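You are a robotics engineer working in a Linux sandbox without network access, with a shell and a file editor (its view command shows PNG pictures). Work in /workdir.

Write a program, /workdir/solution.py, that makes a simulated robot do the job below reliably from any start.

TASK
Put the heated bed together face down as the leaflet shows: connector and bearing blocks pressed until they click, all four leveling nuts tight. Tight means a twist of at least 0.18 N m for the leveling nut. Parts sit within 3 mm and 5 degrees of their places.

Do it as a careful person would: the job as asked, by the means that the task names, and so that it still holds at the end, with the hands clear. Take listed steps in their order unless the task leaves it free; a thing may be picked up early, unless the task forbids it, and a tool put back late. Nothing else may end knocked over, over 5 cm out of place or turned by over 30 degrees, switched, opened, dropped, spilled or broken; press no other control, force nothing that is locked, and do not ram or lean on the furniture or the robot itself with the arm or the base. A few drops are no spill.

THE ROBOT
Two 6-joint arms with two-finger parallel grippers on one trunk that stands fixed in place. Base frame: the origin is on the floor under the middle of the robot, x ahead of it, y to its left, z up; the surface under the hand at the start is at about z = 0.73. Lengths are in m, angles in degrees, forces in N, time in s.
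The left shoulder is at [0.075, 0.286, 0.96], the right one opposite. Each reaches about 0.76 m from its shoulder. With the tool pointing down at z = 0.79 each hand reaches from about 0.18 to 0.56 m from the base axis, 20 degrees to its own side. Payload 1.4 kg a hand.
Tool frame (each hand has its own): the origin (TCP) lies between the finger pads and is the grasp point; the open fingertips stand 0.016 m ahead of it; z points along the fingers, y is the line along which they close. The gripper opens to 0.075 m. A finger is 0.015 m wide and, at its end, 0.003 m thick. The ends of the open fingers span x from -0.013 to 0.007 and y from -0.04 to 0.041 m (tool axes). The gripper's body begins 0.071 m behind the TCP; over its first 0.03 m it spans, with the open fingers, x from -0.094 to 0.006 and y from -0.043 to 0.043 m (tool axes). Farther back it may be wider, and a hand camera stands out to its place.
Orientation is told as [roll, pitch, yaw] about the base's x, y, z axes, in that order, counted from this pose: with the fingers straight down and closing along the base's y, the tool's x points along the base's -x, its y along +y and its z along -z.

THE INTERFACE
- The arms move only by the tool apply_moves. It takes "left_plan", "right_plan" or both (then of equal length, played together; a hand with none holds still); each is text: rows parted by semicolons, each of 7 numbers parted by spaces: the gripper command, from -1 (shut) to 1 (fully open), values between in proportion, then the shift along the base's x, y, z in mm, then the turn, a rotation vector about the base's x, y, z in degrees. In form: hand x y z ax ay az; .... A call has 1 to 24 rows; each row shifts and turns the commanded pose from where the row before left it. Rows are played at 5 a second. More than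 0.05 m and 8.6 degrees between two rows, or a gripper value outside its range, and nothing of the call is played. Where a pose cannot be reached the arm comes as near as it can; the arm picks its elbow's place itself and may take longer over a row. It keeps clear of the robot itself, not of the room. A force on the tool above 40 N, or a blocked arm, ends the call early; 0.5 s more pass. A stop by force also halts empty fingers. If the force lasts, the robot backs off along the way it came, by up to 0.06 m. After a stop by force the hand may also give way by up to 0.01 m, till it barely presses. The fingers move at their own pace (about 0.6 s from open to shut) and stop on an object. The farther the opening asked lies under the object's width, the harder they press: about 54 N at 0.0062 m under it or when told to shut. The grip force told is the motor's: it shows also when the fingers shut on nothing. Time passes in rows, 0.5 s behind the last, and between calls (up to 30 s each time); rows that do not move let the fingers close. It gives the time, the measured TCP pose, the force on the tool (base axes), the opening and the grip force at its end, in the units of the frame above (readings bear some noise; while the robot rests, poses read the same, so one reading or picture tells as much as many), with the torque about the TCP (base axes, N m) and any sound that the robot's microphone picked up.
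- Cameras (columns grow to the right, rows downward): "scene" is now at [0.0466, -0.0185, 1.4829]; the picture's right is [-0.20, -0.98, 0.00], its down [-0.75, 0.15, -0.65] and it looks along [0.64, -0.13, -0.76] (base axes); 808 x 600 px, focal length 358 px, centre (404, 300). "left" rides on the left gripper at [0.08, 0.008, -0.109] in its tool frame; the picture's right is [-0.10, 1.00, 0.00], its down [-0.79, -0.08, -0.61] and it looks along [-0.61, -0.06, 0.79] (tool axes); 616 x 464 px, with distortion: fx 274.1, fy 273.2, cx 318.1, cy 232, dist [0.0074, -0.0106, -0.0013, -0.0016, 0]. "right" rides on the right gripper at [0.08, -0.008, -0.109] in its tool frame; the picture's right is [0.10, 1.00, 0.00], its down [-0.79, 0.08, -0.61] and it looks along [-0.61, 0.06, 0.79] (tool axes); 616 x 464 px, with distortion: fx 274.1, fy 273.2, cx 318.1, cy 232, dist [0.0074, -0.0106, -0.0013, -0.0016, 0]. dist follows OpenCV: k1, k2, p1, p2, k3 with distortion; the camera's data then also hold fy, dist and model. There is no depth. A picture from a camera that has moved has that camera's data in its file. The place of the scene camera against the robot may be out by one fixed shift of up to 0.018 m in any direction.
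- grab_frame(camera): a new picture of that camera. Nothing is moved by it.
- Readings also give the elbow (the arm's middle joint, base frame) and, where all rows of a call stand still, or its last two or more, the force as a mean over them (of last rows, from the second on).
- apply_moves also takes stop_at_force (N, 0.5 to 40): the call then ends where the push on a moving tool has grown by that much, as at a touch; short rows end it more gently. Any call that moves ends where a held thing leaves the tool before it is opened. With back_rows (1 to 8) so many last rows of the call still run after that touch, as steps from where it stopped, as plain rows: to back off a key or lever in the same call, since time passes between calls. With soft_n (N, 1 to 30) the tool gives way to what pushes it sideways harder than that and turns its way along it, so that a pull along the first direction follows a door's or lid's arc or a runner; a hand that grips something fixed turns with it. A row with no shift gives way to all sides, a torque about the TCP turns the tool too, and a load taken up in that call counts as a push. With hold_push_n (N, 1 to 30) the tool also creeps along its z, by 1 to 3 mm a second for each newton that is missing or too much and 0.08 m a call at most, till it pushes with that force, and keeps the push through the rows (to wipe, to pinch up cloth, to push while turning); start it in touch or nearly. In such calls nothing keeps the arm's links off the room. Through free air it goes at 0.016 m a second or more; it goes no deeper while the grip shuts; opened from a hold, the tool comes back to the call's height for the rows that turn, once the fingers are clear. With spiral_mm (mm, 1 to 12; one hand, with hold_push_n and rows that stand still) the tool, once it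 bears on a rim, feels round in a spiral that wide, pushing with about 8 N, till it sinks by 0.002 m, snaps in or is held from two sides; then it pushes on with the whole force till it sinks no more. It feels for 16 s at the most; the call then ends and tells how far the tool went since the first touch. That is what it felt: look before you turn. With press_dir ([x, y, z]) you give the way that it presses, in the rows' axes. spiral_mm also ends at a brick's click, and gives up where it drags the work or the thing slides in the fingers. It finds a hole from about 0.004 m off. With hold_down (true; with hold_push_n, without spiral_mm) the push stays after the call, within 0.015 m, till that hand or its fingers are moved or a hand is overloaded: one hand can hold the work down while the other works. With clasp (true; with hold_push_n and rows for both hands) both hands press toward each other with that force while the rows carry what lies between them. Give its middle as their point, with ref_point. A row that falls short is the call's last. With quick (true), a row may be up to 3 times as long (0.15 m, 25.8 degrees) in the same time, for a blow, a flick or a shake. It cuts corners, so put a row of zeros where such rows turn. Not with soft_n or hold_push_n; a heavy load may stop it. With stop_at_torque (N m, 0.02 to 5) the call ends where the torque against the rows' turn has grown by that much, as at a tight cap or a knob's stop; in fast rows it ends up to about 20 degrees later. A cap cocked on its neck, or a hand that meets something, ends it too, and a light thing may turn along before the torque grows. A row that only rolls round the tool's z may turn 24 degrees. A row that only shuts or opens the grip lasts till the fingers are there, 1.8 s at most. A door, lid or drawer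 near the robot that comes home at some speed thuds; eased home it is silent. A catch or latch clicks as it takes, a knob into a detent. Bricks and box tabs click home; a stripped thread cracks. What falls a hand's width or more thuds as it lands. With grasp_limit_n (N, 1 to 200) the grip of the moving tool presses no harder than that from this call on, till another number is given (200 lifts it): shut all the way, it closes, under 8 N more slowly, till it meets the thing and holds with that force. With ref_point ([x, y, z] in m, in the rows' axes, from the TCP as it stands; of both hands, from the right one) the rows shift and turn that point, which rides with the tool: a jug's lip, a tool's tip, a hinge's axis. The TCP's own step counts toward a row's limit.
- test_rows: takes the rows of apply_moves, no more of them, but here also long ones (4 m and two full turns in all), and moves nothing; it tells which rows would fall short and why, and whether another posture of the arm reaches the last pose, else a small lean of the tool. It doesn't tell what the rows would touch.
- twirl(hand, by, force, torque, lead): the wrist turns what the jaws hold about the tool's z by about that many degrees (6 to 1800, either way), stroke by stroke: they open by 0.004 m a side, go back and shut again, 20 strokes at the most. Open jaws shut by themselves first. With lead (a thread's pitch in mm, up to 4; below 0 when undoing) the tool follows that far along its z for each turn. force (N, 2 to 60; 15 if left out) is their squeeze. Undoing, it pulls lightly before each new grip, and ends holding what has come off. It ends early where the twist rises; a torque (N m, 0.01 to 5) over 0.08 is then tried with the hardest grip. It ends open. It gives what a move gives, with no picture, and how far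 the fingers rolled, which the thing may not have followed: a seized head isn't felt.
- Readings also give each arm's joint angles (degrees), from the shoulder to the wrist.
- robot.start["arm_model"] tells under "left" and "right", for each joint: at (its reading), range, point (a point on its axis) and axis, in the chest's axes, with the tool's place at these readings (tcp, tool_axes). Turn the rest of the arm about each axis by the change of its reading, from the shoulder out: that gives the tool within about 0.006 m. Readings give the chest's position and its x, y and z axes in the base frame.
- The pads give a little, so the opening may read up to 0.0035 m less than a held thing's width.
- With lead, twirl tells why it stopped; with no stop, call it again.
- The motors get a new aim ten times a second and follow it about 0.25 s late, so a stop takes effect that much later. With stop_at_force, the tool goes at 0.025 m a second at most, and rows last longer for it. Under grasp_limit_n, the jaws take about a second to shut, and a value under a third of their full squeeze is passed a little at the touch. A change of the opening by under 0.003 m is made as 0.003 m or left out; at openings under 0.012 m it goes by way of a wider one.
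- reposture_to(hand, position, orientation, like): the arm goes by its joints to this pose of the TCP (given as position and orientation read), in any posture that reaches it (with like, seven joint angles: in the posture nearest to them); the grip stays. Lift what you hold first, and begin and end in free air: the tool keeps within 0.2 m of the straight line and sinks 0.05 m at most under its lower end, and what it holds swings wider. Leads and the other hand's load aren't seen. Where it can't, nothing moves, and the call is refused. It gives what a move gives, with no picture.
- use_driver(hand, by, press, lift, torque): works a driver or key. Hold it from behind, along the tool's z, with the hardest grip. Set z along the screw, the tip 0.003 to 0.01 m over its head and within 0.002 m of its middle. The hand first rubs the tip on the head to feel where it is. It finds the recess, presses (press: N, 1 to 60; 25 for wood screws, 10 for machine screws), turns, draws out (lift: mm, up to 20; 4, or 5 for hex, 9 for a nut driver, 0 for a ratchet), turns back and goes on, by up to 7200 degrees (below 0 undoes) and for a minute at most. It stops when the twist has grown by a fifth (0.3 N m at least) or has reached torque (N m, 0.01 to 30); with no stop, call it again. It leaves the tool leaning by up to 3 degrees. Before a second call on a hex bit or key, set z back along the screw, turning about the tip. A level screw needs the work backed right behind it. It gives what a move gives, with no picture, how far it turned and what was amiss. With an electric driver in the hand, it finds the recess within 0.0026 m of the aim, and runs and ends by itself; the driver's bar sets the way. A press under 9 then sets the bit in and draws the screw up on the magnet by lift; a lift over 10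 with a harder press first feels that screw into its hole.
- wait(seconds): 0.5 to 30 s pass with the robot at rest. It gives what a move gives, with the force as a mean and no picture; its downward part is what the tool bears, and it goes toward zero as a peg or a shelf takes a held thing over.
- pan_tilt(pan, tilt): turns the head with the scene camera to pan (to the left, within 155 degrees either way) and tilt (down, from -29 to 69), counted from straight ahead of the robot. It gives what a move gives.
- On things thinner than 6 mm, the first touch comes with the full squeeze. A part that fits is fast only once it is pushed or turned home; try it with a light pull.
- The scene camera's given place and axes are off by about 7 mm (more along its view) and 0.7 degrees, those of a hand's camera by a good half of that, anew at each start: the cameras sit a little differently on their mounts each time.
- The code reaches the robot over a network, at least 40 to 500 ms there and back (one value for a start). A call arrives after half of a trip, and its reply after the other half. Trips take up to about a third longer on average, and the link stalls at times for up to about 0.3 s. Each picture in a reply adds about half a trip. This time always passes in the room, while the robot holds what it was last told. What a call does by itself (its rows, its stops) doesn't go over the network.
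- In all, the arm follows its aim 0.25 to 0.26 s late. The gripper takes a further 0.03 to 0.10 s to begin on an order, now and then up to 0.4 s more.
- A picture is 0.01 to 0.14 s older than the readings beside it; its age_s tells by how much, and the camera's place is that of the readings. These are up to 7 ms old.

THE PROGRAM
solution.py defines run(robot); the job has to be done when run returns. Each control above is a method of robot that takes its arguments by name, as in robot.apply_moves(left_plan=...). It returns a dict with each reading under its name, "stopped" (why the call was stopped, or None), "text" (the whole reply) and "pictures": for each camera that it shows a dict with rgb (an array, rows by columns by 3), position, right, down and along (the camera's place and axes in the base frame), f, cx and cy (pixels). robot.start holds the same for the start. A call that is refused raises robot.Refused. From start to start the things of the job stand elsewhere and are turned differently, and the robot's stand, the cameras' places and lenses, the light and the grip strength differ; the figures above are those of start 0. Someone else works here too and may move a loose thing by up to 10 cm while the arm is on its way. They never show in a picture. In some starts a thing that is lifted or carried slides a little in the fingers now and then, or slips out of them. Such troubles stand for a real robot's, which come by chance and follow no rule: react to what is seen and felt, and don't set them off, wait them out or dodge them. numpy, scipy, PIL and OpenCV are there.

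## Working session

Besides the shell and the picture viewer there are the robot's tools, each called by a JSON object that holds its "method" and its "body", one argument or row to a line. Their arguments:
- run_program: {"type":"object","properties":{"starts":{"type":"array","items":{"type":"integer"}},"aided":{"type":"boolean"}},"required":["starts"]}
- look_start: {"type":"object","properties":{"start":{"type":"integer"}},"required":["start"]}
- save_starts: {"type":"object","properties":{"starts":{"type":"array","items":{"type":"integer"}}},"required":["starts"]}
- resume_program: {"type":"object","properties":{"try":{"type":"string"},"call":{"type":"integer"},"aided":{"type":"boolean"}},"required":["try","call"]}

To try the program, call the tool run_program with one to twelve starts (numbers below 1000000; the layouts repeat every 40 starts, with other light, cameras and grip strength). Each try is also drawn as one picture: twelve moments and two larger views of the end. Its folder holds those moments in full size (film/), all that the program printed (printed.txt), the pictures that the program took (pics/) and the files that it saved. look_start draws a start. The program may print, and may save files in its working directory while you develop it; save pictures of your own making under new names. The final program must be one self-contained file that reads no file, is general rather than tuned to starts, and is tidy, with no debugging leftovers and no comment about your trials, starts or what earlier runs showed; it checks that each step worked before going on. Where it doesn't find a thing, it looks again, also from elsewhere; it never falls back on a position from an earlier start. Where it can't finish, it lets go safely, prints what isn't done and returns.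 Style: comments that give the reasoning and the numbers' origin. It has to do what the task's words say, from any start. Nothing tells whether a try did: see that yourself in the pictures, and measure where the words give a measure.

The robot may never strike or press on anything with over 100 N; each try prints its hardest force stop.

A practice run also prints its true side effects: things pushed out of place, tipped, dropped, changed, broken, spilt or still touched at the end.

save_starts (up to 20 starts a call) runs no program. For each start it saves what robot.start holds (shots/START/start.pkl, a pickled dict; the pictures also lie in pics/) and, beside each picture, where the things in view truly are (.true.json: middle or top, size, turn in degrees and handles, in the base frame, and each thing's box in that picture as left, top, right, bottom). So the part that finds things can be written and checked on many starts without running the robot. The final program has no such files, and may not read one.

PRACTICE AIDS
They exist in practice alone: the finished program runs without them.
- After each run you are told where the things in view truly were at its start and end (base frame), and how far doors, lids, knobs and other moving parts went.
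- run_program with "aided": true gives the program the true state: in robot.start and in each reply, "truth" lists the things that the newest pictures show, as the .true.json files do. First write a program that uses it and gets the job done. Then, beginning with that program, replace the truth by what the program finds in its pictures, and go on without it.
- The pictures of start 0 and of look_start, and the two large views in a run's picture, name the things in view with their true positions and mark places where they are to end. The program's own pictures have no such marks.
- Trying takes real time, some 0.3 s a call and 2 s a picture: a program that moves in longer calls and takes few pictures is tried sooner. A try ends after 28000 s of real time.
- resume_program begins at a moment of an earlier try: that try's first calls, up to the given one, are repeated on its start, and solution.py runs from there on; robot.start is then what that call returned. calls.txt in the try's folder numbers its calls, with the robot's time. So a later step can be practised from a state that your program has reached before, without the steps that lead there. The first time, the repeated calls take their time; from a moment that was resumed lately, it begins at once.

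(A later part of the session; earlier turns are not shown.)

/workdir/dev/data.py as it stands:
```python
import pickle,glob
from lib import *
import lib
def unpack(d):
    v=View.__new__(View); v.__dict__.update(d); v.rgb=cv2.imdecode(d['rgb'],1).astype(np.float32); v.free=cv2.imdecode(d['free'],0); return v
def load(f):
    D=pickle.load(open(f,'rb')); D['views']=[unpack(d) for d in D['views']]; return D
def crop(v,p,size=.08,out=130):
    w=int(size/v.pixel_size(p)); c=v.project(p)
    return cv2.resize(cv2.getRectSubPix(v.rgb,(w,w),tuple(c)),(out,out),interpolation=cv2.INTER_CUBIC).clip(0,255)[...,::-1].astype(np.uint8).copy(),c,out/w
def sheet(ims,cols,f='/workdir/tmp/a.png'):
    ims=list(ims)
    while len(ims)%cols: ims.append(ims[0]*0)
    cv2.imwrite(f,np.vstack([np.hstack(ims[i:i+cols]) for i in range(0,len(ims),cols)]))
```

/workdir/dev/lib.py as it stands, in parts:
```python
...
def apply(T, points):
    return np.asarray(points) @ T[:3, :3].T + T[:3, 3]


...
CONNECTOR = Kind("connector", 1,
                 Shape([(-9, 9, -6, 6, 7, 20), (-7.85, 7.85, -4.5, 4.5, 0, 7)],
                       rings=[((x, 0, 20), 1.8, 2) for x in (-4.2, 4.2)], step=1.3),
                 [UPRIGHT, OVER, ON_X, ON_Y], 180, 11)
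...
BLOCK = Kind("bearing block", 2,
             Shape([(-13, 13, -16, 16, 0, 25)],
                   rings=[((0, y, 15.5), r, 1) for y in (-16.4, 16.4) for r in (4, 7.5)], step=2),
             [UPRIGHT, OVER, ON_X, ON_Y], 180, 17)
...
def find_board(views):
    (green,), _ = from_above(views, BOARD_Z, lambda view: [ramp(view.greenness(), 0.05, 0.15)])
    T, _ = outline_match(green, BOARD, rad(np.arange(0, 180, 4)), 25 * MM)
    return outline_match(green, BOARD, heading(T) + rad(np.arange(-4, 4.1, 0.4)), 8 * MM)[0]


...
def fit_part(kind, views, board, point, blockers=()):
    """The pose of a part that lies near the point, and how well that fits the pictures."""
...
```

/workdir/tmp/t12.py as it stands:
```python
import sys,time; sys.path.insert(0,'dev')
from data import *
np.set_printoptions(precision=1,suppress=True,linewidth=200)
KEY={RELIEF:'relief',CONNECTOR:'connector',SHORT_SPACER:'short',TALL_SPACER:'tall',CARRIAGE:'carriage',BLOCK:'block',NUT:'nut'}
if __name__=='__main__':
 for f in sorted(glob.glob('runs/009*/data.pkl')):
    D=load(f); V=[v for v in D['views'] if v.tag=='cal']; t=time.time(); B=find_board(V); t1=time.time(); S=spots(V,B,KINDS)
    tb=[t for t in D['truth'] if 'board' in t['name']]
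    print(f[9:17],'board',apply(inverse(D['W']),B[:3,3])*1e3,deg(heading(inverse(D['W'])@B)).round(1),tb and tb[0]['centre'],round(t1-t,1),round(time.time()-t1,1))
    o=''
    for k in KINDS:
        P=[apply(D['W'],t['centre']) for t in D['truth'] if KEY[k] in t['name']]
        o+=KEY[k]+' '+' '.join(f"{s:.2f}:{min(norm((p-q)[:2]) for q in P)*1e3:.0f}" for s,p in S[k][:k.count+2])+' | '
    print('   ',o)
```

{"method": "run_program", "body": {
  "starts": [10,1],
  "aided": true
}}

```text
start 10: the program ran to its end; ended at 132 s after 67 calls; force stops 0; side effects: none; picture: runs/023_start10/film.png
truly, at the start (base frame, m): heated bed plate middle [0.5, -0.039, 0.76], turned 176.0 degrees; strain relief middle [0.317, 0.119, 0.748], turned 25.0 degrees; tall bed spacer middle [0.375, 0.295, 0.751], turned -112.0 degrees; tall bed spacer middle [0.403, 0.069, 0.751], turned 103.0 degrees; short bed spacer middle [0.555, 0.373, 0.736], turned 125.0 degrees; tall bed spacer middle [0.404, 0.197, 0.751], turned -76.0 degrees; bed carriage middle [0.502, 0.215, 0.756], turned -90.0 degrees; heater connector middle [0.517, 0.121, 0.748], turned -148.0 degrees; linear bearing block middle [0.342, 0.012, 0.754], turned -166.0 degrees; linear bearing block middle [0.312, -0.259, 0.754], turned -172.0 degrees; leveling nut middle [0.441, -0.171, 0.748], turned -80.0 degrees; leveling nut middle [0.384, -0.239, 0.748], turned -15.0 degrees; leveling nut middle [0.355, -0.176, 0.748], turned 43.0 degrees; leveling nut middle [0.443, -0.311, 0.748], turned 38.0 degrees; green work board middle [0.44, 0.0, 0.74], turned -90.0 degrees
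truly, at the end (base frame, m): heated bed plate middle [0.44, -0.044, 0.76], turned -157.0 degrees; strain relief middle [0.317, 0.119, 0.748], turned 25.0 degrees; tall bed spacer middle [0.375, 0.295, 0.751], turned -112.0 degrees; tall bed spacer middle [0.403, 0.069, 0.751], turned 103.0 degrees; short bed spacer middle [0.555, 0.373, 0.736], turned 125.0 degrees; tall bed spacer middle [0.404, 0.197, 0.751], turned -76.0 degrees; bed carriage middle [0.502, 0.215, 0.756], turned -90.0 degrees; heater connector middle [0.517, 0.121, 0.748], turned -148.0 degrees; linear bearing block middle [0.331, 0.011, 0.754], turned 170.0 degrees; linear bearing block middle [0.312, -0.259, 0.754], turned -172.0 degrees; leveling nut middle [0.441, -0.171, 0.748], turned -80.0 degrees; leveling nut middle [0.384, -0.239, 0.748], turned -15.0 degrees; leveling nut middle [0.355, -0.176, 0.748], turned 43.0 degrees; leveling nut middle [0.443, -0.311, 0.748], turned 38.0 degrees; orange cloth middle [0.428, 0.516, 0.748], its own corners [[0.534, 0.539, 0.731], [0.427, 0.546, 0.731], [0.362, 0.446, 0.744], [0.47, 0.571, 0.732]], 25% lying open; red parts tray middle [0.48, 0.74, 0.873], turned -90.0 degrees

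start 1: the program ran to its end; ended at 112 s after 67 calls; force stops 0; side effects: none; picture: runs/023_start1/film.png
truly, at the start (base frame, m): heated bed plate middle [0.505, -0.138, 0.76], turned 95.0 degrees; strain relief middle [0.326, 0.007, 0.748], turned 136.0 degrees; tall bed spacer middle [0.29, 0.269, 0.739], turned 64.0 degrees; tall bed spacer middle [0.344, 0.082, 0.751], turned -115.0 degrees; short bed spacer middle [0.432, 0.231, 0.748], turned 5.0 degrees; tall bed spacer middle [0.384, -0.058, 0.751], turned 18.0 degrees; bed carriage middle [0.507, 0.103, 0.756], turned -90.0 degrees; heater connector middle [0.313, -0.07, 0.748], turned 22.0 degrees; linear bearing block middle [0.356, -0.2, 0.754], turned -84.0 degrees; linear bearing block middle [0.385, -0.304, 0.754], turned -54.0 degrees; leveling nut middle [0.297, -0.232, 0.748], turned 96.0 degrees; leveling nut middle [0.496, -0.425, 0.748], turned -87.0 degrees; leveling nut middle [0.484, -0.273, 0.748], turned 19.0 degrees; leveling nut middle [0.432, -0.412, 0.748], turned 164.0 degrees; orange cloth middle [0.428, 0.416, 0.748], its own corners [[0.534, 0.439, 0.731], [0.427, 0.446, 0.731], [0.362, 0.346, 0.744], [0.47, 0.471, 0.732]], 25% lying open; green work board middle [0.444, -0.111, 0.74], turned -90.0 degrees
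truly, at the end (base frame, m): heated bed plate middle [0.439, -0.144, 0.76], turned 123.0 degrees; strain relief middle [0.326, 0.007, 0.748], turned 136.0 degrees; tall bed spacer middle [0.29, 0.269, 0.739], turned 64.0 degrees; tall bed spacer middle [0.344, 0.082, 0.751], turned -115.0 degrees; short bed spacer middle [0.432, 0.231, 0.748], turned 5.0 degrees; tall bed spacer middle [0.384, -0.058, 0.751], turned 18.0 degrees; bed carriage middle [0.507, 0.103, 0.756], turned -90.0 degrees; heater connector middle [0.313, -0.07, 0.748], turned 22.0 degrees; linear bearing block middle [0.356, -0.2, 0.754], turned -84.0 degrees; linear bearing block middle [0.385, -0.304, 0.754], turned -54.0 degrees; leveling nut middle [0.297, -0.232, 0.748], turned 96.0 degrees; leveling nut middle [0.496, -0.425, 0.748], turned -87.0 degrees; leveling nut middle [0.484, -0.273, 0.748], turned 19.0 degrees; leveling nut middle [0.432, -0.412, 0.748], turned 164.0 degrees; orange cloth middle [0.428, 0.416, 0.748], its own corners [[0.534, 0.439, 0.731], [0.427, 0.446, 0.731], [0.362, 0.346, 0.744], [0.47, 0.471, 0.732]], 25% lying open; spool scale tare button middle [0.614, 0.665, 0.879], slid to -0.0 (shut 0.0, open 0.002)
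truly, parts that move: spool scale tare button slides from 0 (shut) to 2 (open) mm: -0 at the start, -0 to -0 on the way, -0 at the end
```

```bash
cd /workdir; cat runs/023_start10/log.txt runs/023_start1/log.txt
```

```text
plate [ 0.49 -0.05  0.75] 175.97
0.21 right [(55, -55), 225, 15]
shut [0.499, -0.038, 0.76] 177.0 0 tool [439.98  12.03 773.42] -138.45 4.1 [0.1, 0.1, 0.3] [0.06, 0.03, 0.0] 52.2
lifted [0.499, -0.038, 0.76] 177.0 0 tool [439.34  12.53 773.29] -138.44 4.1 [0.6, 0.3, -0.7] [0.01, -0.02, 0.01] 51.9
0.33 [0.485, -0.036, 0.76] -175.0 0 tool [417.72   6.01 772.47] -127.72 4.1 [4.7, 3.8, 0.5] [-0.05, 0.24, -0.06] 52.2
0.66 [0.465, -0.039, 0.76] -167.0 0 tool [389.59  -5.55 772.67] -116.66 3.8 [3.1, 2.2, -0.5] [0.21, 0.11, -0.13] 52.3
1 [0.44, -0.044, 0.761] -157.0 0 tool [359.96 -22.32 772.87] -104.5 3.8 [3.8, 2.7, -0.1] [0.16, 0.29, -0.1] 52.0
down [0.44, -0.044, 0.761] -157.0 0 tool [359.53 -22.58 772.7 ] -104.27 3.8 [4.9, 3.4, -0.6] [0.18, 0.31, -0.09] 52.0
end [0.44, -0.044, 0.76] -157.0 0 tool [356.11 -27.11 809.27] -104.56 34.8 [-0.6, 0.4, -1.1] [0.04, -0.03, -0.03] 0.1
plate [ 0.5  -0.14  0.75] 94.43
0.13 right [(55, 55), 315, 15]
shut [0.505, -0.138, 0.761] 95.0 0 tool [440.67 -87.28 773.34] -130.72 4.2 [-1.8, -0.5, -0.4] [-0.15, -0.34, -0.03] 57.2
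lifted [0.505, -0.138, 0.762] 95.0 1 tool [440.64 -87.68 776.34] -130.55 4.0 [0.1, -0.5, -4.0] [0.01, 0.03, 0.04] 56.9
0.33 [0.487, -0.138, 0.76] 104.0 0 tool [414.21 -99.37 776.03] -119.32 4.2 [4.1, 1.4, -2.3] [-0.07, 0.15, -0.04] 56.7
0.66 [0.465, -0.139, 0.76] 114.0 0 tool [ 387.13 -112.01  775.83] -108.16 4.2 [3.7, 2.1, -2.2] [0.02, 0.11, -0.05] 57.1
1 [0.439, -0.144, 0.761] 123.0 0 tool [ 358.29 -130.14  776.05] -95.93 3.9 [2.8, 1.9, -2.4] [0.09, -0.01, -0.1] 57.8
down [0.439, -0.144, 0.76] 123.0 0 tool [ 358.34 -130.19  774.93] -95.9 3.9 [-1.5, -1.2, 6.5] [0.04, 0.02, -0.06] 56.8
end [0.439, -0.144, 0.76] 123.0 0 tool [ 357.44 -130.22  813.25] -95.84 34.8 [-0.1, -0.1, -1.3] [0.02, -0.01, -0.03] 0.1
```

```bash
cd /workdir; ls runs/019_start30/pics | wc -l; ls runs/019_start30/film; python3 - <<'E'
import sys,pickle; sys.path.insert(0,'dev')
from data import *
D=load('runs/009_start9/data.pkl'); print(D.keys(), len(D['views'])); print([ (i,v.tag) for i,v in enumerate(D['views'])][:60])
E
```

```text
266
00_0s.png
01_18s.png
02_47s.png
03_97s.png
04_128s.png
05_170s.png
06_215s.png
07_268s.png
08_334s.png
09_464s.png
10_574s.png
11_689s.png
dict_keys(['views', 'truth', 'W', 'plate', 'errors']) 46
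[(0, 'scene'), (1, 'cal'), (2, 'cal'), (3, 'cal'), (4, 'cal'), (5, 'cal'), (6, 'cal'), (7, 'cal'), (8, 'cal'), (9, 'cal'), (10, 'cal'), (11, 'cal'), (12, 'cal'), (13, 'cal'), (14, 'cal'), (15, 'cal'), (16, 'cal'), (17, 'cal'), (18, 'cal'), (19, 'cal'), (20, 11), (21, 11), (22, 13), (23, 13), (24, 9), (25, 9), (26, 12), (27, 12), (28, 10), (29, 10), (30, 8), (31, 8), (32, 7), (33, 7), (34, 4), (35, 4), (36, 1), (37, 1), (38, 3), (39, 3), (40, 6), (41, 6), (42, 5), (43, 5), (44, 2), (45, 2)]
```

```bash
cd /workdir; cat tmp/t13.py; cat tmp/mont.py; cat dev/collect.py; free -m; df -h /workdir | tail -1
```

```text
import sys,time; sys.path.insert(0,'dev'); sys.path.insert(0,'tmp')
from data import *
from t12 import KEY
np.set_printoptions(precision=1,suppress=True,linewidth=200)
def draw(v,kind,T,size=None,out=130):
    p=apply(T,kind.shape.centre); im,c,s=crop(v,p,size or kind.shape.radius*3.2,out)
    _,px,_,_=Sight(v,kind).edges(T)
    for u in (px-c)*s+(out-1)/2: cv2.circle(im,tuple((u*16).round().astype(int)),6,(0,255,255),-1,cv2.LINE_AA,4)
    return im
if __name__=='__main__':
 ims=[]; rng=np.random.default_rng(0)
 for st in sys.argv[1:]:
    D=load(f'runs/009_start{st}/data.pkl'); V=[v for v in D['views'] if v.tag=='cal']; B=find_board(V)
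    for i,t in enumerate(D['truth']):
        ks=[k for k in KINDS if KEY[k] in t['name']]; vs=[v for v in D['views'] if v.tag==i]
        if not ks or not vs: continue
        k=ks[0]; p=apply(D['W'],t['centre']); t0=time.time()
        T,s=fit_part(k,vs,B,p+rng.normal(size=3)*(.004,.004,.002)); Tt=inverse(D['W'])@T
        dy=deg(heading(Tt))-t['yaw']; per=deg(k.period) or 1; dy=(dy+per/2)%per-per/2
        print(st,i,KEY[k],f'{s:.2f}',(apply(Tt,k.shape.centre)-t['centre'])*1e3,'tilt',round(deg(angle_between(T[:3,2],UP))),t['tilt'],'dyaw',round(dy,1),f'{time.time()-t0:.1f}s')
        ims+=[draw(v,k,T) for v in vs[:2]]
 sheet(ims,10)
import sys
from PIL import Image
def mont(files,out,cols=2,scale=1.0,crop=None):
    ims=[Image.open(f).convert('RGB') for f in files]
    if crop: ims=[m.crop(crop) for m in ims]
    ims=[m.resize((int(m.width*scale),int(m.height*scale)),Image.LANCZOS) for m in ims]
    w=max(m.width for m in ims);h=max(m.height for m in ims)
    W=Image.new('RGB',(w*cols,h*((len(ims)+cols-1)//cols)))
    for i,m in enumerate(ims): W.paste(m,((i%cols)*w,(i//cols)*h))
    W.save(out)
if __name__=='__main__':
    out=sys.argv[1];cols=int(sys.argv[2]);scale=float(sys.argv[3]);crop=None if sys.argv[4]=='-' else tuple(map(int,sys.argv[4].split(',')))
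    mont(sys.argv[5:],out,cols,scale,crop)
import pickle,time
def pack(v,tag):
    d=dict(v.__dict__); d['rgb']=cv2.imencode('.png',v.rgb.astype(np.uint8))[1]; d['free']=cv2.imencode('.png',v.free)[1]; d['tag']=tag
    d['arm']=getattr(getattr(v,'arm',None),'side',None); return d
def run(robot):
    np.set_printoptions(precision=2,suppress=True,linewidth=200)
    t0=time.process_time(); c=Cell(robot); L=[]; truth={}
    sc=c.find_plate(); tr=robot.grab_frame(camera='scene')['truth']
    upd=c.gauge.update; res=[]
    def u(arm,view,*a):
        c0=inverse(c.plate)@arm.camera(view.state); n=upd(arm,view,*a); d=apply(inverse(c.plate)@view.pose,[0,0,.13])-apply(c0,[0,0,.13]); res.append(f'{n}:{norm(d)*1e3:.1f}'); return n
    c.gauge.update=u
    vs=c.calibrate(); L=[pack(sc,'scene')]+[pack(v,'cal') for v in vs]
    P=[t for t in tr if t['name']=='heated bed plate'][0]; W=c.plate@inverse(pose(rot_z(rad(P['yaw'])),(*P['centre'][:2],PLATE_Z)))
    t1=c.arms['right'].reply['time']; ncal=len(res)
    ts=[(i,t) for i,t in enumerate(tr) if any(k in t['name'] for k in('relief','spacer','nut','block','carriage','connector'))]
    ts.sort(key=lambda a:a[1]['centre'][1])
    try:
      for i,t in ts:
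        p=apply(W,t['centre']); arm=c.arms['left' if p[1]>0 else 'right']; E=[]
        for k in range(2): E.append(c.look_at(arm,p,E)); L.append(pack(E[-1],i))
    except Trouble as e: print(e)
    pickle.dump(dict(views=L,truth=tr,W=W,plate=c.plate,errors={s:a.errors for s,a in c.arms.items()}),open('data.pkl','wb'))
    open('res.txt','w').write(' '.join(res[:ncal])+'\n'+' '.join(res[ncal:])+'\n')
    print(t1,arm.reply['time'],round(time.process_time()-t0),len(ts),round(deg(heading(W)),1))
               total        used        free      shared  buff/cache   available
Mem:            3984         399        3455          13         356        3584
Swap:              0           0           0
/dev/vda        252G  3.6G   78G   5% /
```

```bash
cd /workdir; cat > tmp/t16.py <<'E'
import sys,pickle; sys.path.insert(0,'dev'); sys.path.insert(0,'.')
from data import *
import glob,os
ims=[]
for st in (9,15,24):
    D=load(f'runs/009_start{st}/data.pkl')
    i=[i for i,t in enumerate(D['truth']) if 'carriage' in t['name']][0]; p=apply(D['W'],D['truth'][i]['centre'])
    ims+=[crop(v,p,.26,330)[0] for v in D['views'] if v.tag==i]
# rests after the carriage was taken
for f in sorted(glob.glob('runs/019_start30/film/*'))[-2:]:
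    im=cv2.imread(f); print(im.shape); ims.append(cv2.resize(im,(330,330)))
sheet(ims,4)
E
python3 tmp/t16.py; ls runs/019_start30/pics | tail -5
```

```text
(400, 640, 3)
(400, 640, 3)
477_right.png
480_right.json
480_right.png
481_right.json
481_right.png
```

View /workdir/tmp/a.png

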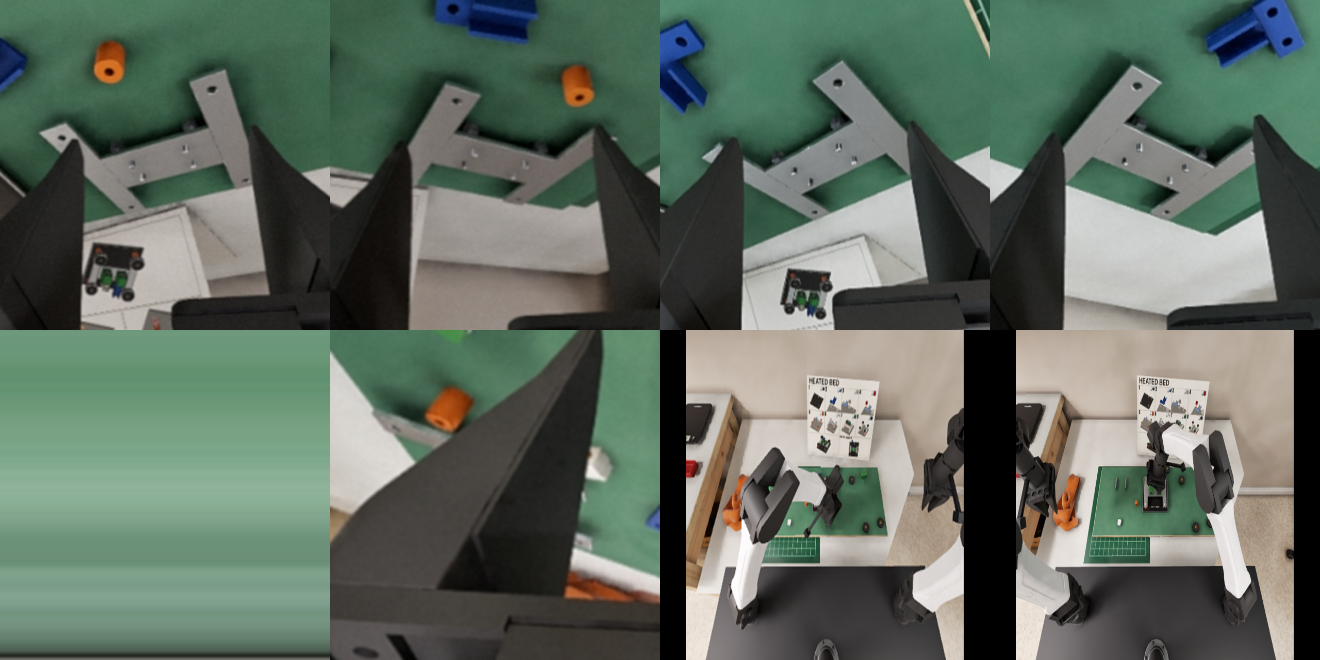

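```bash
cd /workdir; cat > tmp/t16.py <<'E'
import sys,pickle,json; sys.path.insert(0,'dev'); sys.path.insert(0,'.')
from data import *
import glob,os
ims=[]
fs=sorted(glob.glob('runs/019_start30/pics/*_left.png'))
print(len(fs),[os.path.basename(f)[:3] for f in fs][-25:])
for f in fs[-16:]:
    im=cv2.imread(f); im=cv2.resize(im,(308,232)); cv2.putText(im,os.path.basename(f)[:3],(2,14),0,.5,(0,255,255)); ims.append(im)
sheet(ims,4)
E
python3 tmp/t16.py
```

```text
83 ['332', '336', '337', '339', '341', '345', '350', '354', '357', '366', '370', '372', '374', '378', '379', '388', '394', '397', '400', '405', '408', '410', '416', '420', '421']
```

View /workdir/tmp/a.png

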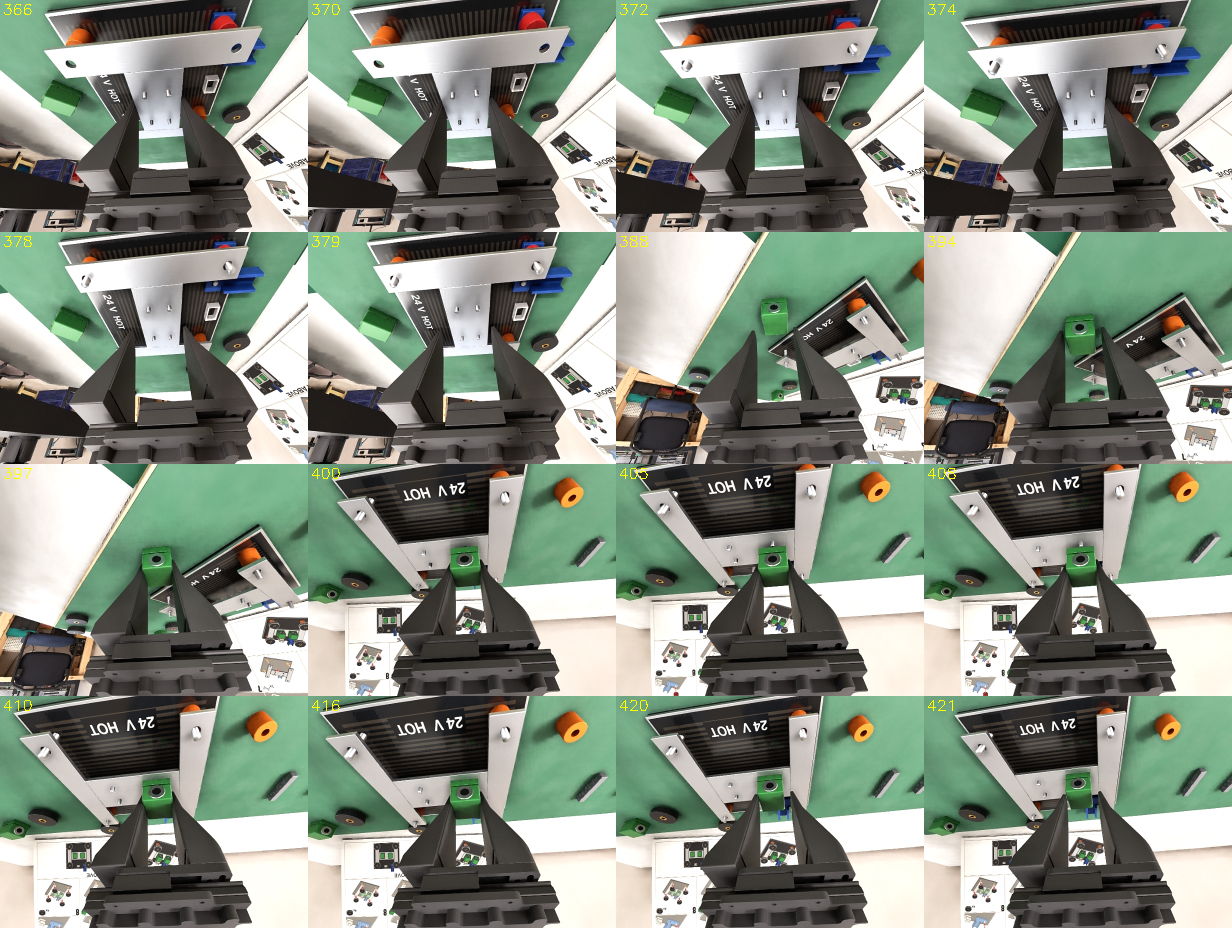

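```bash
cd /workdir; grep -h TEXT runs/019_start*/log.txt runs/02[0-2]*/log.txt | cut -c1-260 | sed 's/TEXT [0-9.]* //' | sort | uniq -c | sort -rn | head -12; grep -h -E "^take| shut" runs/019_start{30,39,8}/log.txt | cut -c1-110 | head -50
```

```text
      4 ['heard: snap']
      3 ['fingers rolled: 0.0', 'strokes: 0', 'stopped: the jaws are shut, and hold nothing']
      2 ['stopped in row 3 (left hand): the arm was blocked; the commanded pose is now the measured one']
      1 ['stopped in row 3 (right hand): the arm was blocked; the commanded pose is now the measured one']
      1 ['stopped in row 3 (right hand): the arm was blocked (hand on something outside); the commanded pose is now the measured one']
      1 ['stopped in row 23 (right hand): the held thing left the tool; the commanded pose is now the measured one']
      1 ['stopped in row 16 (right hand): the torque grew by the amount asked; the commanded pose is now the measured one']
      1 ['heard: pop', 'fingers rolled: 140.0', 'strokes: 3', 'stopped: it has come off its thread and is still held']
      1 ['fingers rolled: 180.0', 'strokes: 5']
      1 ['fingers rolled: 180.0', 'strokes: 3']
      1 ['fingers rolled: 180.0', 'strokes: 2']
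      1 ['fingers rolled: 0.0', 'strokes: 0', 'stopped: the grip shut on nothing']
take strain relief 0.41 [-1.81  0.33  0.08 -0.19 -0.18 -2.86] 0
take strain relief 0.19 [ 0.51 -0.34 -0.   -0.01  0.05  1.53] 0
 shut 16.9 32.3 0.42 [ 1.17 -0.64  1.1   2.4  -0.08 -2.99]
take strain relief 0.85 [1.33 2.01 0.01 0.13 0.08 0.41] None
take strain relief 0.3 [ 0.46  0.15  0.02 -0.21 -0.04 -0.28] 59
 shut 17.3 31.8 0.43 [ 0.6  -0.81 -1.67 -0.75  2.63 -0.38]
take short spacer 1.0 [ 1.1  -0.84 -0.   -0.16 -0.15 -0.07] 45
take short spacer 0.93 [-0.83  0.55 -0.   -0.16 -0.19 -0.05] 19
 shut 13.3 31.6 0.77 [-0.07 -0.01 -0.02 -0.52 -1.14  0.57]
take tall spacer 0.9 [ 3.4   0.82  0.01  0.14 -0.13 -0.15] 34
take tall spacer 0.71 [-1.17 -0.08  0.01 -0.27  0.05 -0.1 ] 41
 shut 13.3 32.1 0.44 [ 0.35  0.43 -1.82 -0.58  1.22  0.62]
take tall spacer 0.0 [0. 0. 0. 0. 0. 0.] 91
take tall spacer 0.01 [-3.14  1.04 -0.    0.    0.01 -0.  ] 81
 shut 0.0 41.4 0.02 [ 0.45  3.08  0.3  -0.25  0.01  0.13]
take tall spacer 0.97 [-0.19 -0.49 -0.   -0.27  0.04 -0.05] 77
take tall spacer 0.91 [ 0.71  0.32 -0.   -0.39 -0.08 -0.02] 43
 shut 13.3 31.5 0.74 [-0.25  0.9   0.11 -1.42  0.12  0.78]
take carriage 0.87 [-0.46  0.7   0.02 -0.4   0.1   0.05] 42
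take carriage 0.51 [ 0.26 -0.86  0.01 -0.28  0.04 -0.18] 30
 shut 43.6 32.6 0.75 [-0.53 -0.32  0.46 -0.03  0.82  0.07]
take bearing block 0.68 [-1.11  0.4  -0.   -0.26 -0.04  0.01] 99
take bearing block 0.63 [-0.31  0.08 -0.01  0.25  0.03 -0.01] 99
 shut 25.6 31.5 0.72 [-0.2   0.99  0.63 -0.79  1.05 -0.64]
take bearing block 0.57 [-1.88 -0.08 -0.   -0.15 -0.14  2.94] 0
take bearing block 0.58 [ 0.14 -0.17 -0.    0.18  0.21 -1.95] 0
 shut 31.7 31.8 0.65 [ 0.13 -1.18  0.05  1.18  0.39 -0.42]
take strain relief 0.75 [ 0.44  1.67  0.14 -0.1   0.5   0.55] 0
take strain relief 0.6 [-0.61 -1.91  0.12 -0.17  0.36  0.85] 0
 shut 17.0 32.4 0.68 [ 0.18 -1.2   0.24 -1.23 -0.15 -0.59]
take short spacer 0.84 [-1.81  0.    0.   -0.07  0.03  0.  ] 36
take short spacer 0.77 [ 1.34  0.23  0.   -0.12 -0.02  0.03] 45
 shut 13.3 27.9 0.71 [-0.13 -1.23  0.4  -0.25 -0.57  0.06]
take tall spacer 0.91 [ 0.89 -0.83 -0.    0.06 -0.1   0.07] 53
take tall spacer 0.76 [-0.83  0.04 -0.01 -0.2  -0.05 -0.2 ] 56
 shut 13.3 27.9 0.5 [ 0.27 -0.16 -0.65 -1.72  0.67  1.55]
take tall spacer 0.01 [ 0.17  0.27  0.   -0.    0.   -0.  ] 93
take tall spacer 0.02 [-0.03  2.13  0.   -0.05 -0.08 -0.02] 76
 shut 0.0 30.6 0.01 [ 0.09  1.57 -0.1  -0.63 -0.31  0.4 ]
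take tall spacer 0.88 [-0.22  0.13 -0.    0.05 -0.24  0.04] 0
take tall spacer 0.77 [-0.26 -0.63 -0.    0.01 -0.17  0.01] 0
 shut 13.0 28.6 0.4 [ 0.   -1.58 -0.61  1.35  0.24 -0.6 ]
take carriage 0.81 [-0.08  0.37  0.03 -0.34 -0.09 -0.01] None
take carriage 0.75 [ 0.11 -0.64  0.03 -0.16  0.08 -0.2 ] 0
 shut 43.4 29.0 0.69 [ 0.01 -0.51 -0.94 -0.08 -0.   -0.09]
take bearing block 0.65 [ 0.56  0.69 -0.   -0.4  -0.57  0.6 ] 99
take bearing block 0.61 [ 0.18 -0.37  0.    0.01  0.28 -0.14] 99
 shut 25.4 29.3 0.65 [-0.49  0.64  1.64  0.93  1.16  0.29]
take bearing block 0.68 [-0.78 -0.45 -0.    0.11 -0.42 -1.43] 99
take bearing block 0.6 [-1.08 -0.31  0.   -0.21  0.38 -2.02] 99
```

```bash
cd /workdir; grep -v -E "^take| shut|TEXT" runs/019_start30/log.txt | cut -c1-170 | head -70; cut -c1-200 runs/022_start30/log.txt | sed -n '1,14p;38,62p'
```

```text
SAVED cal call 43
located strain relief 0.83
===== strain relief False 0.63 s cost 10.06 right tilt 48.0 [22.    6.34 16.7 ] [ 55.23  45.24 106.92 -21.74   3.6    4.74]
set [ 1.63 -0.76 -1.79 -0.57  0.07  0.  ]
located strain relief 0.85
===== strain relief True 0.32 s cost 3.65 left tilt 18.0 [22.   17.98 20.36] [-30.04  71.09  40.24  54.83   8.85  28.04]
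 try 0 0 land [-0.66 -0.33  0.   -0.21  0.57 -0.33]
  read [-0.06  0.46 30.07] seen [-0.43 -0.43 31.02  0.61  1.45 -1.6 ] [-4.6, 3.0, 4.0] 60
   depth fix 0.84 [ 0.66 -0.03 -0.52]
 try 0 0 land [ 0.38  0.61  0.    0.78  1.43 -0.92]
  read [ 0.88  1.72 28.68] seen [ 0.3   0.75 30.47  1.69  2.73 -1.76] [0.8, 0.0, 5.7] 60
 try 1 0 land [ 1.29 -0.4   0.    1.67  2.23  0.17]
  read [ 1.77 -0.53 19.18] seen [ 2.51 -0.4  20.04  1.93  3.11 -0.38] [-1.1, 1.6, 1.9] 57
  slid [ 2.97 -0.56  9.35  1.6   3.13 -0.38] [1.1, -0.1, 0.9]
 try 0 0 land [ 2.19 -0.    0.    1.73  3.39 -0.42]
  read [3.82 0.17 2.33] seen [ 3.62 -0.19  2.34  1.46  3.14 -1.28] [-0.7, 0.0, 1.0] 58
  slid [ 3.67 -0.54  1.12  1.62  4.24 -1.06] [2.0, -0.2, 6.9]
 done 267.7 relief[-42, 70, 7]0
SAVED relief call 158
located short spacer 1.01
===== short spacer True 3.68 s cost 3.4 left tilt 12.0 [-2.7   0.   20.22] [-28.46  67.49  46.04  56.37  -0.38  -2.42]
 try 0 0 land [-0.41  0.65  0.   -0.12  3.06 -1.67]
  read [-0.49  0.65 13.2 ] seen [ 0.36  0.22 13.39 -0.38  3.26 -2.31] [-1.6, 0.4, 1.0] 95
  slid [ 0.75  0.34 -1.19 -0.62  3.01 -2.32] [1.0, -0.5, 1.9]
 done 337.2 relief[-42, 70, 7]0 spacer[-55, 55, 12]0
located tall spacer 0.94
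===== tall spacer True 2.28 s cost 1.58 right tilt 30.0 [-5.5   0.   21.53] [29.06 46.51 90.65 11.51 -0.03  2.43]
 try 0 0 land [ 0.2  -0.15  0.    0.05  1.11  0.57]
  read [-1.    0.81 19.44] seen [-0.08  0.23 19.03  0.3   2.19  0.8 ] [-2.0, -1.4, 1.5] 76
  slid [-0.37 -0.06  0.04  0.04  1.65  0.83] [-0.5, -0.5, 5.3]
 done 385.9 relief[-42, 70, 7]0 spacer[-55, 55, 12]0 spacer[56, 55, 10]0
located tall spacer 0.91
===== tall spacer True 3.99 s cost 0.93 right tilt 12.0 [-2.29  0.   22.76] [36.76 41.74 95.33 29.78  1.13  9.72]
 try 0 0 land [ 0.22  0.35  0.   -0.32  0.04 -0.15]
  read [-2.97  1.52 23.37] seen [-3.13  1.3  23.09 -0.18  0.93 -0.1 ] [-0.7, -0.3, 6.9] 121
  slid [-3.03  1.09 22.94 -0.46  0.59 -0.12] [-2.9, -1.3, 18.0]
 done 438.8 relief[-42, 70, 7]0 spacer[-55, 55, 12]0 spacer[55, 55, 10]0
located tall spacer 0.94
===== tall spacer True 3.82 s cost 0.96 left tilt 12.0 [-2.29  0.   22.76] [-35.22  44.12  91.8   34.06   0.91   4.34]
 try 0 0 land [ 0.08  0.51  0.    0.08  1.35 -0.42]
  read [-1.36  1.03 20.74] seen [-1.04  0.48 20.67 -0.35  2.48 -0.42] [-0.1, -0.4, 1.8] 119
  slid [-0.97  0.14  0.58 -0.95  2.11 -0.38] [0.5, 1.2, 6.2]
 done 489.3 relief[-42, 70, 7]0 spacer[-55, -55, 10]0 spacer[-55, 55, 12]0 spacer[55, 55, 10]0
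SAVED spacers call 298
located carriage 0.92
===== carriage True 1.16 s cost 1.62 left tilt 18.0 [-3.4   0.   12.46] [-35.65  57.75  63.78  49.55 -14.8  -53.81]
 try 0 0 land [ 0.75  0.2   0.    0.07 -0.94 -0.04]
  read [-0.17 -1.13  2.52] seen [-0.07 -0.77  2.96 -0.27 -0.52 -0.11] [-0.7, 0.9, 0.1] 97
  slid [-0.29 -0.64 -0.11 -0.06 -0.18 -0.03] [1.8, -1.4, 5.4]
 done 545.2 relief[-43, 70, 7]0 spacer[-55, -56, 10]0 spacer[-55, 55, 12]0 spacer[55, 55, 10]0 rriage[0, -1, 24]0
SAVED carriage call 338
located bearing block 0.54
===== bearing block True 0.27 s cost 0.76 left tilt 18.0 [-0.   -2.47 22.61] [-35.61  51.41  72.83  42.84  10.29  33.58]
 try 0 0 land [ 0.09  0.21  0.   -0.6   0.31 -0.08]
  read [-0.24  0.61 -0.01] seen [-0.1   0.09  0.1  -0.86  1.01 -0.22] [-2.6, 0.8, 4.2] 99
  press 8 [0.6, -0.1, 11.6] [-0.06 -0.02  0.26 -0.01 -0.09 -0.01]
  press 15 [-0.5, 0.7, 17.2] [ 0.    0.08  0.31  0.04 -0.18 -0.07]
  press 22 [0.2, -0.9, 22.7] [ 0.09  0.23  0.74 -0.06 -0.2  -0.08]
  press 29 [-1.1, 0.7, 29.8] [ 0.07  0.77  0.96 -0.   -0.2  -0.09]
  pressed 36 [-0.7, -1.3, 6.5] [ 0.01  0.09  0.34 -0.54 -0.09  0.06]
 click False
[ 0.41  0.13 -1.16 -0.69  0.45  0.27]
 done 606.8 relief[-43, 70, 7]0 spacer[-56, -55, 10]0 spacer[-55, 55, 12]0 spacer[55, 55, 10]0 rriage[-1, -1, 24]0  block[-23, -1, 36]0
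located bearing block 0.53
===== bearing block True 0.29 s cost 0.85 right tilt 18.0 [-2.47  0.   22.61] [34.78 50.37 73.9  43.91 14.19 55.58]
 try 0 0 land [-0.2  -0.08  0.    0.28 -4.23  0.43]
  read [0.35 0.43 0.87] seen [-0.4  -0.47  2.62  1.21 -3.63 -1.22] [-1.8, -0.4, 5.3] 99
  press 8 [1.5, 1.0, 11.1] [ 0.04  0.11  0.16  0.06 -0.12  0.01]
  press 15 [0.6, 1.1, 18.6] [ 0.02  0.22  0.3  -0.01 -0.18  0.01]
  press 22 [-2.7, -0.8, 23.9] [ 0.03  0.36  0.82 -0.2  -0.41  0.21]
located leveling nut 0.64
===== leveling nut True 3.4 s cost 1.91 right tilt 18.0 [-4.02  0.   20.06] [ 29.77  54.28  67.72  39.17  -5.13 -12.4 ]
take leveling nut 0.65 [-0.51 -1.18 -0.    0.07 -0.18  0.02] 99
take leveling nut 0.6 [ 0.22  0.87 -0.01 -0.22 -0.07 -0.13] 99
 shut 36.7 31.9 0.68 [ 0.26  0.21 -0.55 -0.29  0.22  0.01]
 try 0 0 land [-0.08  0.36  0.   -0.87  2.32 -7.24]
  read [-0.67  0.3   5.19] seen [-0.16 -0.16  5.79 -0.47  2.02 -7.82] [-1.7, -0.9, 4.1] 99
True
 turned True -39.1 lag -1.54 [-3.3, -2.3, 1.4] [-0.22, 0.19, 0.05] off [0.34 0.4  0.18]
room [(-105, 2, True), (-90, 2, True), (-75, 3, True), (-60, 6, True), (-45, 10, True), (-30, 14, True), (-15, 11, True), (0, 7, True), (15, 3, True), (30, 2, True), (45, 2, True), (60, 2, True), (75,
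0 773.9 nut [0.34 0.18 4.94] gap [ 6.95 -1.06 -8.91] [([0.455, 0.0, 0.76], -90.0), ([0.51, -0.055, 0.782], 2.0)]
 turned True -169.66 lag -1.03 [-4.4, -4.2, 0.3] [0.0, -0.01, 0.06] off [-0.43 -1.03  0.79]
1 791.5 nut [0.18 0.16 5.37] gap [ 0.88  0.42 -1.74] [([0.455, 0.0, 0.76], -90.0), ([0.51, -0.055, 0.782], 1.0)]
 turned True -169.68 lag -1.0 [-4.9, -2.9, -0.4] [-0.05, 0.11, 0.07] off [-2.51  1.58 -1.2 ]
SAVED n12 call 589
 turned True -169.54 lag -0.83 [-4.8, -3.3, 0.2] [-0.02, 0.09, 0.08] off [-4.07  1.33 -0.72]
13 1008.3 nut [0.14 0.01 0.8 ] gap [-0.47 -4.57 -5.4 ] [([0.453, -0.002, 0.76], -92.0), ([0.506, -0.058, 0.778], 131.0)]
SAVED n13 call 597
TEXT 1014.4 ['stopped in row 16 (right hand): the torque grew by the amount asked; the commanded pose is now the measured one']
 turned False -98.25 lag -0.0 [1.8, 0.4, 0.0] [-0.03, -0.04, -0.14] off [-0.85  1.53 -1.59]
STOP [([0.453, -0.002, 0.76], -92.0), ([0.507, -0.058, 0.777], 34.0)]
before [([0.453, -0.002, 0.76], -92.0), ([0.507, -0.058, 0.777], 34.0)]
SAVED seated call 607
2 turned -0.31 lag [-0.03  3.63  1.87  1.   -0.54 -1.88] [0.6, -0.2, 9.3] [-0.01, 0.16, 0.22] [([0.453, -0.002, 0.76], -92.0), ([0.507, -0.058, 0.777], 34.0)]
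4 turned -1.63 lag [ 0.03  3.44  2.21  0.62 -0.75 -2.59] [-2.2, -1.0, 8.7] [-0.04, -0.28, 0.29] [([0.453, -0.002, 0.76], -92.0), ([0.507, -0.058, 0.777], 33.0)]
6 turned -3.87 lag [-0.05  3.35  2.44  0.47 -0.58 -2.32] [1.1, 1.3, 12.3] [-0.11, -0.23, 0.32] [([0.453, -0.002, 0.76], -92.0), ([0.507, -0.058, 0.777], 31.0)]
8 turned -5.58 lag [-0.    3.34  2.45  0.42 -0.69 -2.64] [2.0, 1.2, 12.5] [0.0, -0.14, 0.34] [([0.453, -0.002, 0.76], -92.0), ([0.507, -0.058, 0.777], 29.0)]
10 turned -7.67 lag [-0.01  3.31  2.52  0.35 -0.66 -2.55] [2.0, -0.1, 12.5] [-0.02, -0.08, 0.37] [([0.453, -0.002, 0.76], -92.0), ([0.507, -0.058, 0.777], 27.0)]
12 turned -9.4 lag [ 0.01  3.26  2.6   0.27 -0.79 -2.81] [1.1, 0.8, 12.1] [0.04, -0.17, 0.4] [([0.453, -0.002, 0.76], -92.0), ([0.507, -0.058, 0.777], 26.0)]
14 turned -11.2 lag [ 0.01  3.23  2.65  0.23 -0.83 -3.01] [1.3, -0.2, 12.0] [0.04, -0.12, 0.38] [([0.453, -0.002, 0.76], -92.0), ([0.507, -0.058, 0.777], 24.0)]
16 turned -13.18 lag [ 0.02  3.41  2.3   0.58 -0.83 -3.03] [0.1, -0.1, 11.3] [-0.03, -0.19, 0.42] [([0.453, -0.002, 0.76], -92.0), ([0.507, -0.058, 0.777], 23.0)]
18 turned -15.01 lag [-0.02  3.31  2.49  0.39 -0.81 -3.17] [1.5, 0.8, 12.7] [-0.02, -0.14, 0.46] [([0.453, -0.002, 0.76], -92.0), ([0.507, -0.058, 0.777], 21.0)]
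20 turned -17.06 lag [ 0.07  3.49  2.11  0.82 -0.91 -3.15] [2.2, -0.6, 12.9] [-0.08, -0.11, 0.43] [([0.454, -0.001, 0.76], -92.0), ([0.507, -0.058, 0.777], 20.0)]
22 turned -18.83 lag [ 0.03  3.46  2.16  0.78 -0.98 -3.35] [0.3, -0.5, 11.9] [-0.03, -0.08, 0.45] [([0.454, -0.001, 0.76], -92.0), ([0.507, -0.058, 0.777], 18.0)]
24 turned -20.62 lag [ 0.08  3.38  2.3   0.61 -1.02 -3.62] [-1.2, -0.7, 9.3] [-0.05, -0.1, 0.47] [([0.454, -0.001, 0.76], -92.0), ([0.507, -0.058, 0.777], 17.0)]
26 turned -22.6 lag [-0.02  3.42  2.26  0.7  -0.9  -3.56] [2.6, 0.0, 12.9] [-0.03, -0.01, 0.48] [([0.454, -0.001, 0.76], -92.0), ([0.507, -0.058, 0.777], 15.0)]
28 turned -24.51 lag [-0.02  3.46  2.14  0.85 -0.95 -3.63] [1.6, 0.7, 11.9] [-0.06, -0.02, 0.53] [([0.454, -0.001, 0.76], -92.0), ([0.507, -0.058, 0.777], 13.0)]
30 turned -26.56 lag [ 0.01  3.42  2.22  0.79 -0.93 -3.63] [1.4, -0.1, 11.5] [0.0, -0.08, 0.51] [([0.454, -0.001, 0.76], -92.0), ([0.507, -0.058, 0.777], 12.0)]
32 turned -28.48 lag [ 0.06  3.48  2.08  0.96 -1.   -3.74] [1.7, 0.7, 11.9] [-0.11, 0.0, 0.52] [([0.454, -0.001, 0.76], -92.0), ([0.507, -0.058, 0.777], 10.0)]
```

```bash
cd /workdir; cat > tmp/t16.py <<'E'
import sys,pickle; sys.path.insert(0,'dev'); sys.path.insert(0,'.'); sys.path.insert(0,'tmp')
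from data import *
from t13 import draw
ims=[]
for st,names in ((27,'block'),(11,'block'),(9,'connector'),(27,'connector')):
    D=load(f'runs/009_start{st}/data.pkl'); V=[v for v in D['views'] if v.tag=='cal']; B=find_board(V)
    for i,t in enumerate(D['truth']):
        if names in t['name']:
            vs=[v for v in D['views'] if v.tag==i]; k=BLOCK if names=='block' else CONNECTOR
            T,s=fit_part(k,vs,B,apply(D['W'],t['centre']))
            for v in vs: ims.append(crop(v,apply(T,k.shape.centre),k.shape.radius*2.6,240)[0])
for f in ('397','405'):
    im=cv2.imread(f'runs/019_start30/pics/{f}_left.png')[130:270,245:385]; ims.append(cv2.resize(im,(240,240),interpolation=cv2.INTER_CUBIC))
sheet(ims,7)
E
python3 tmp/t16.py
```

```text
(no output)
```

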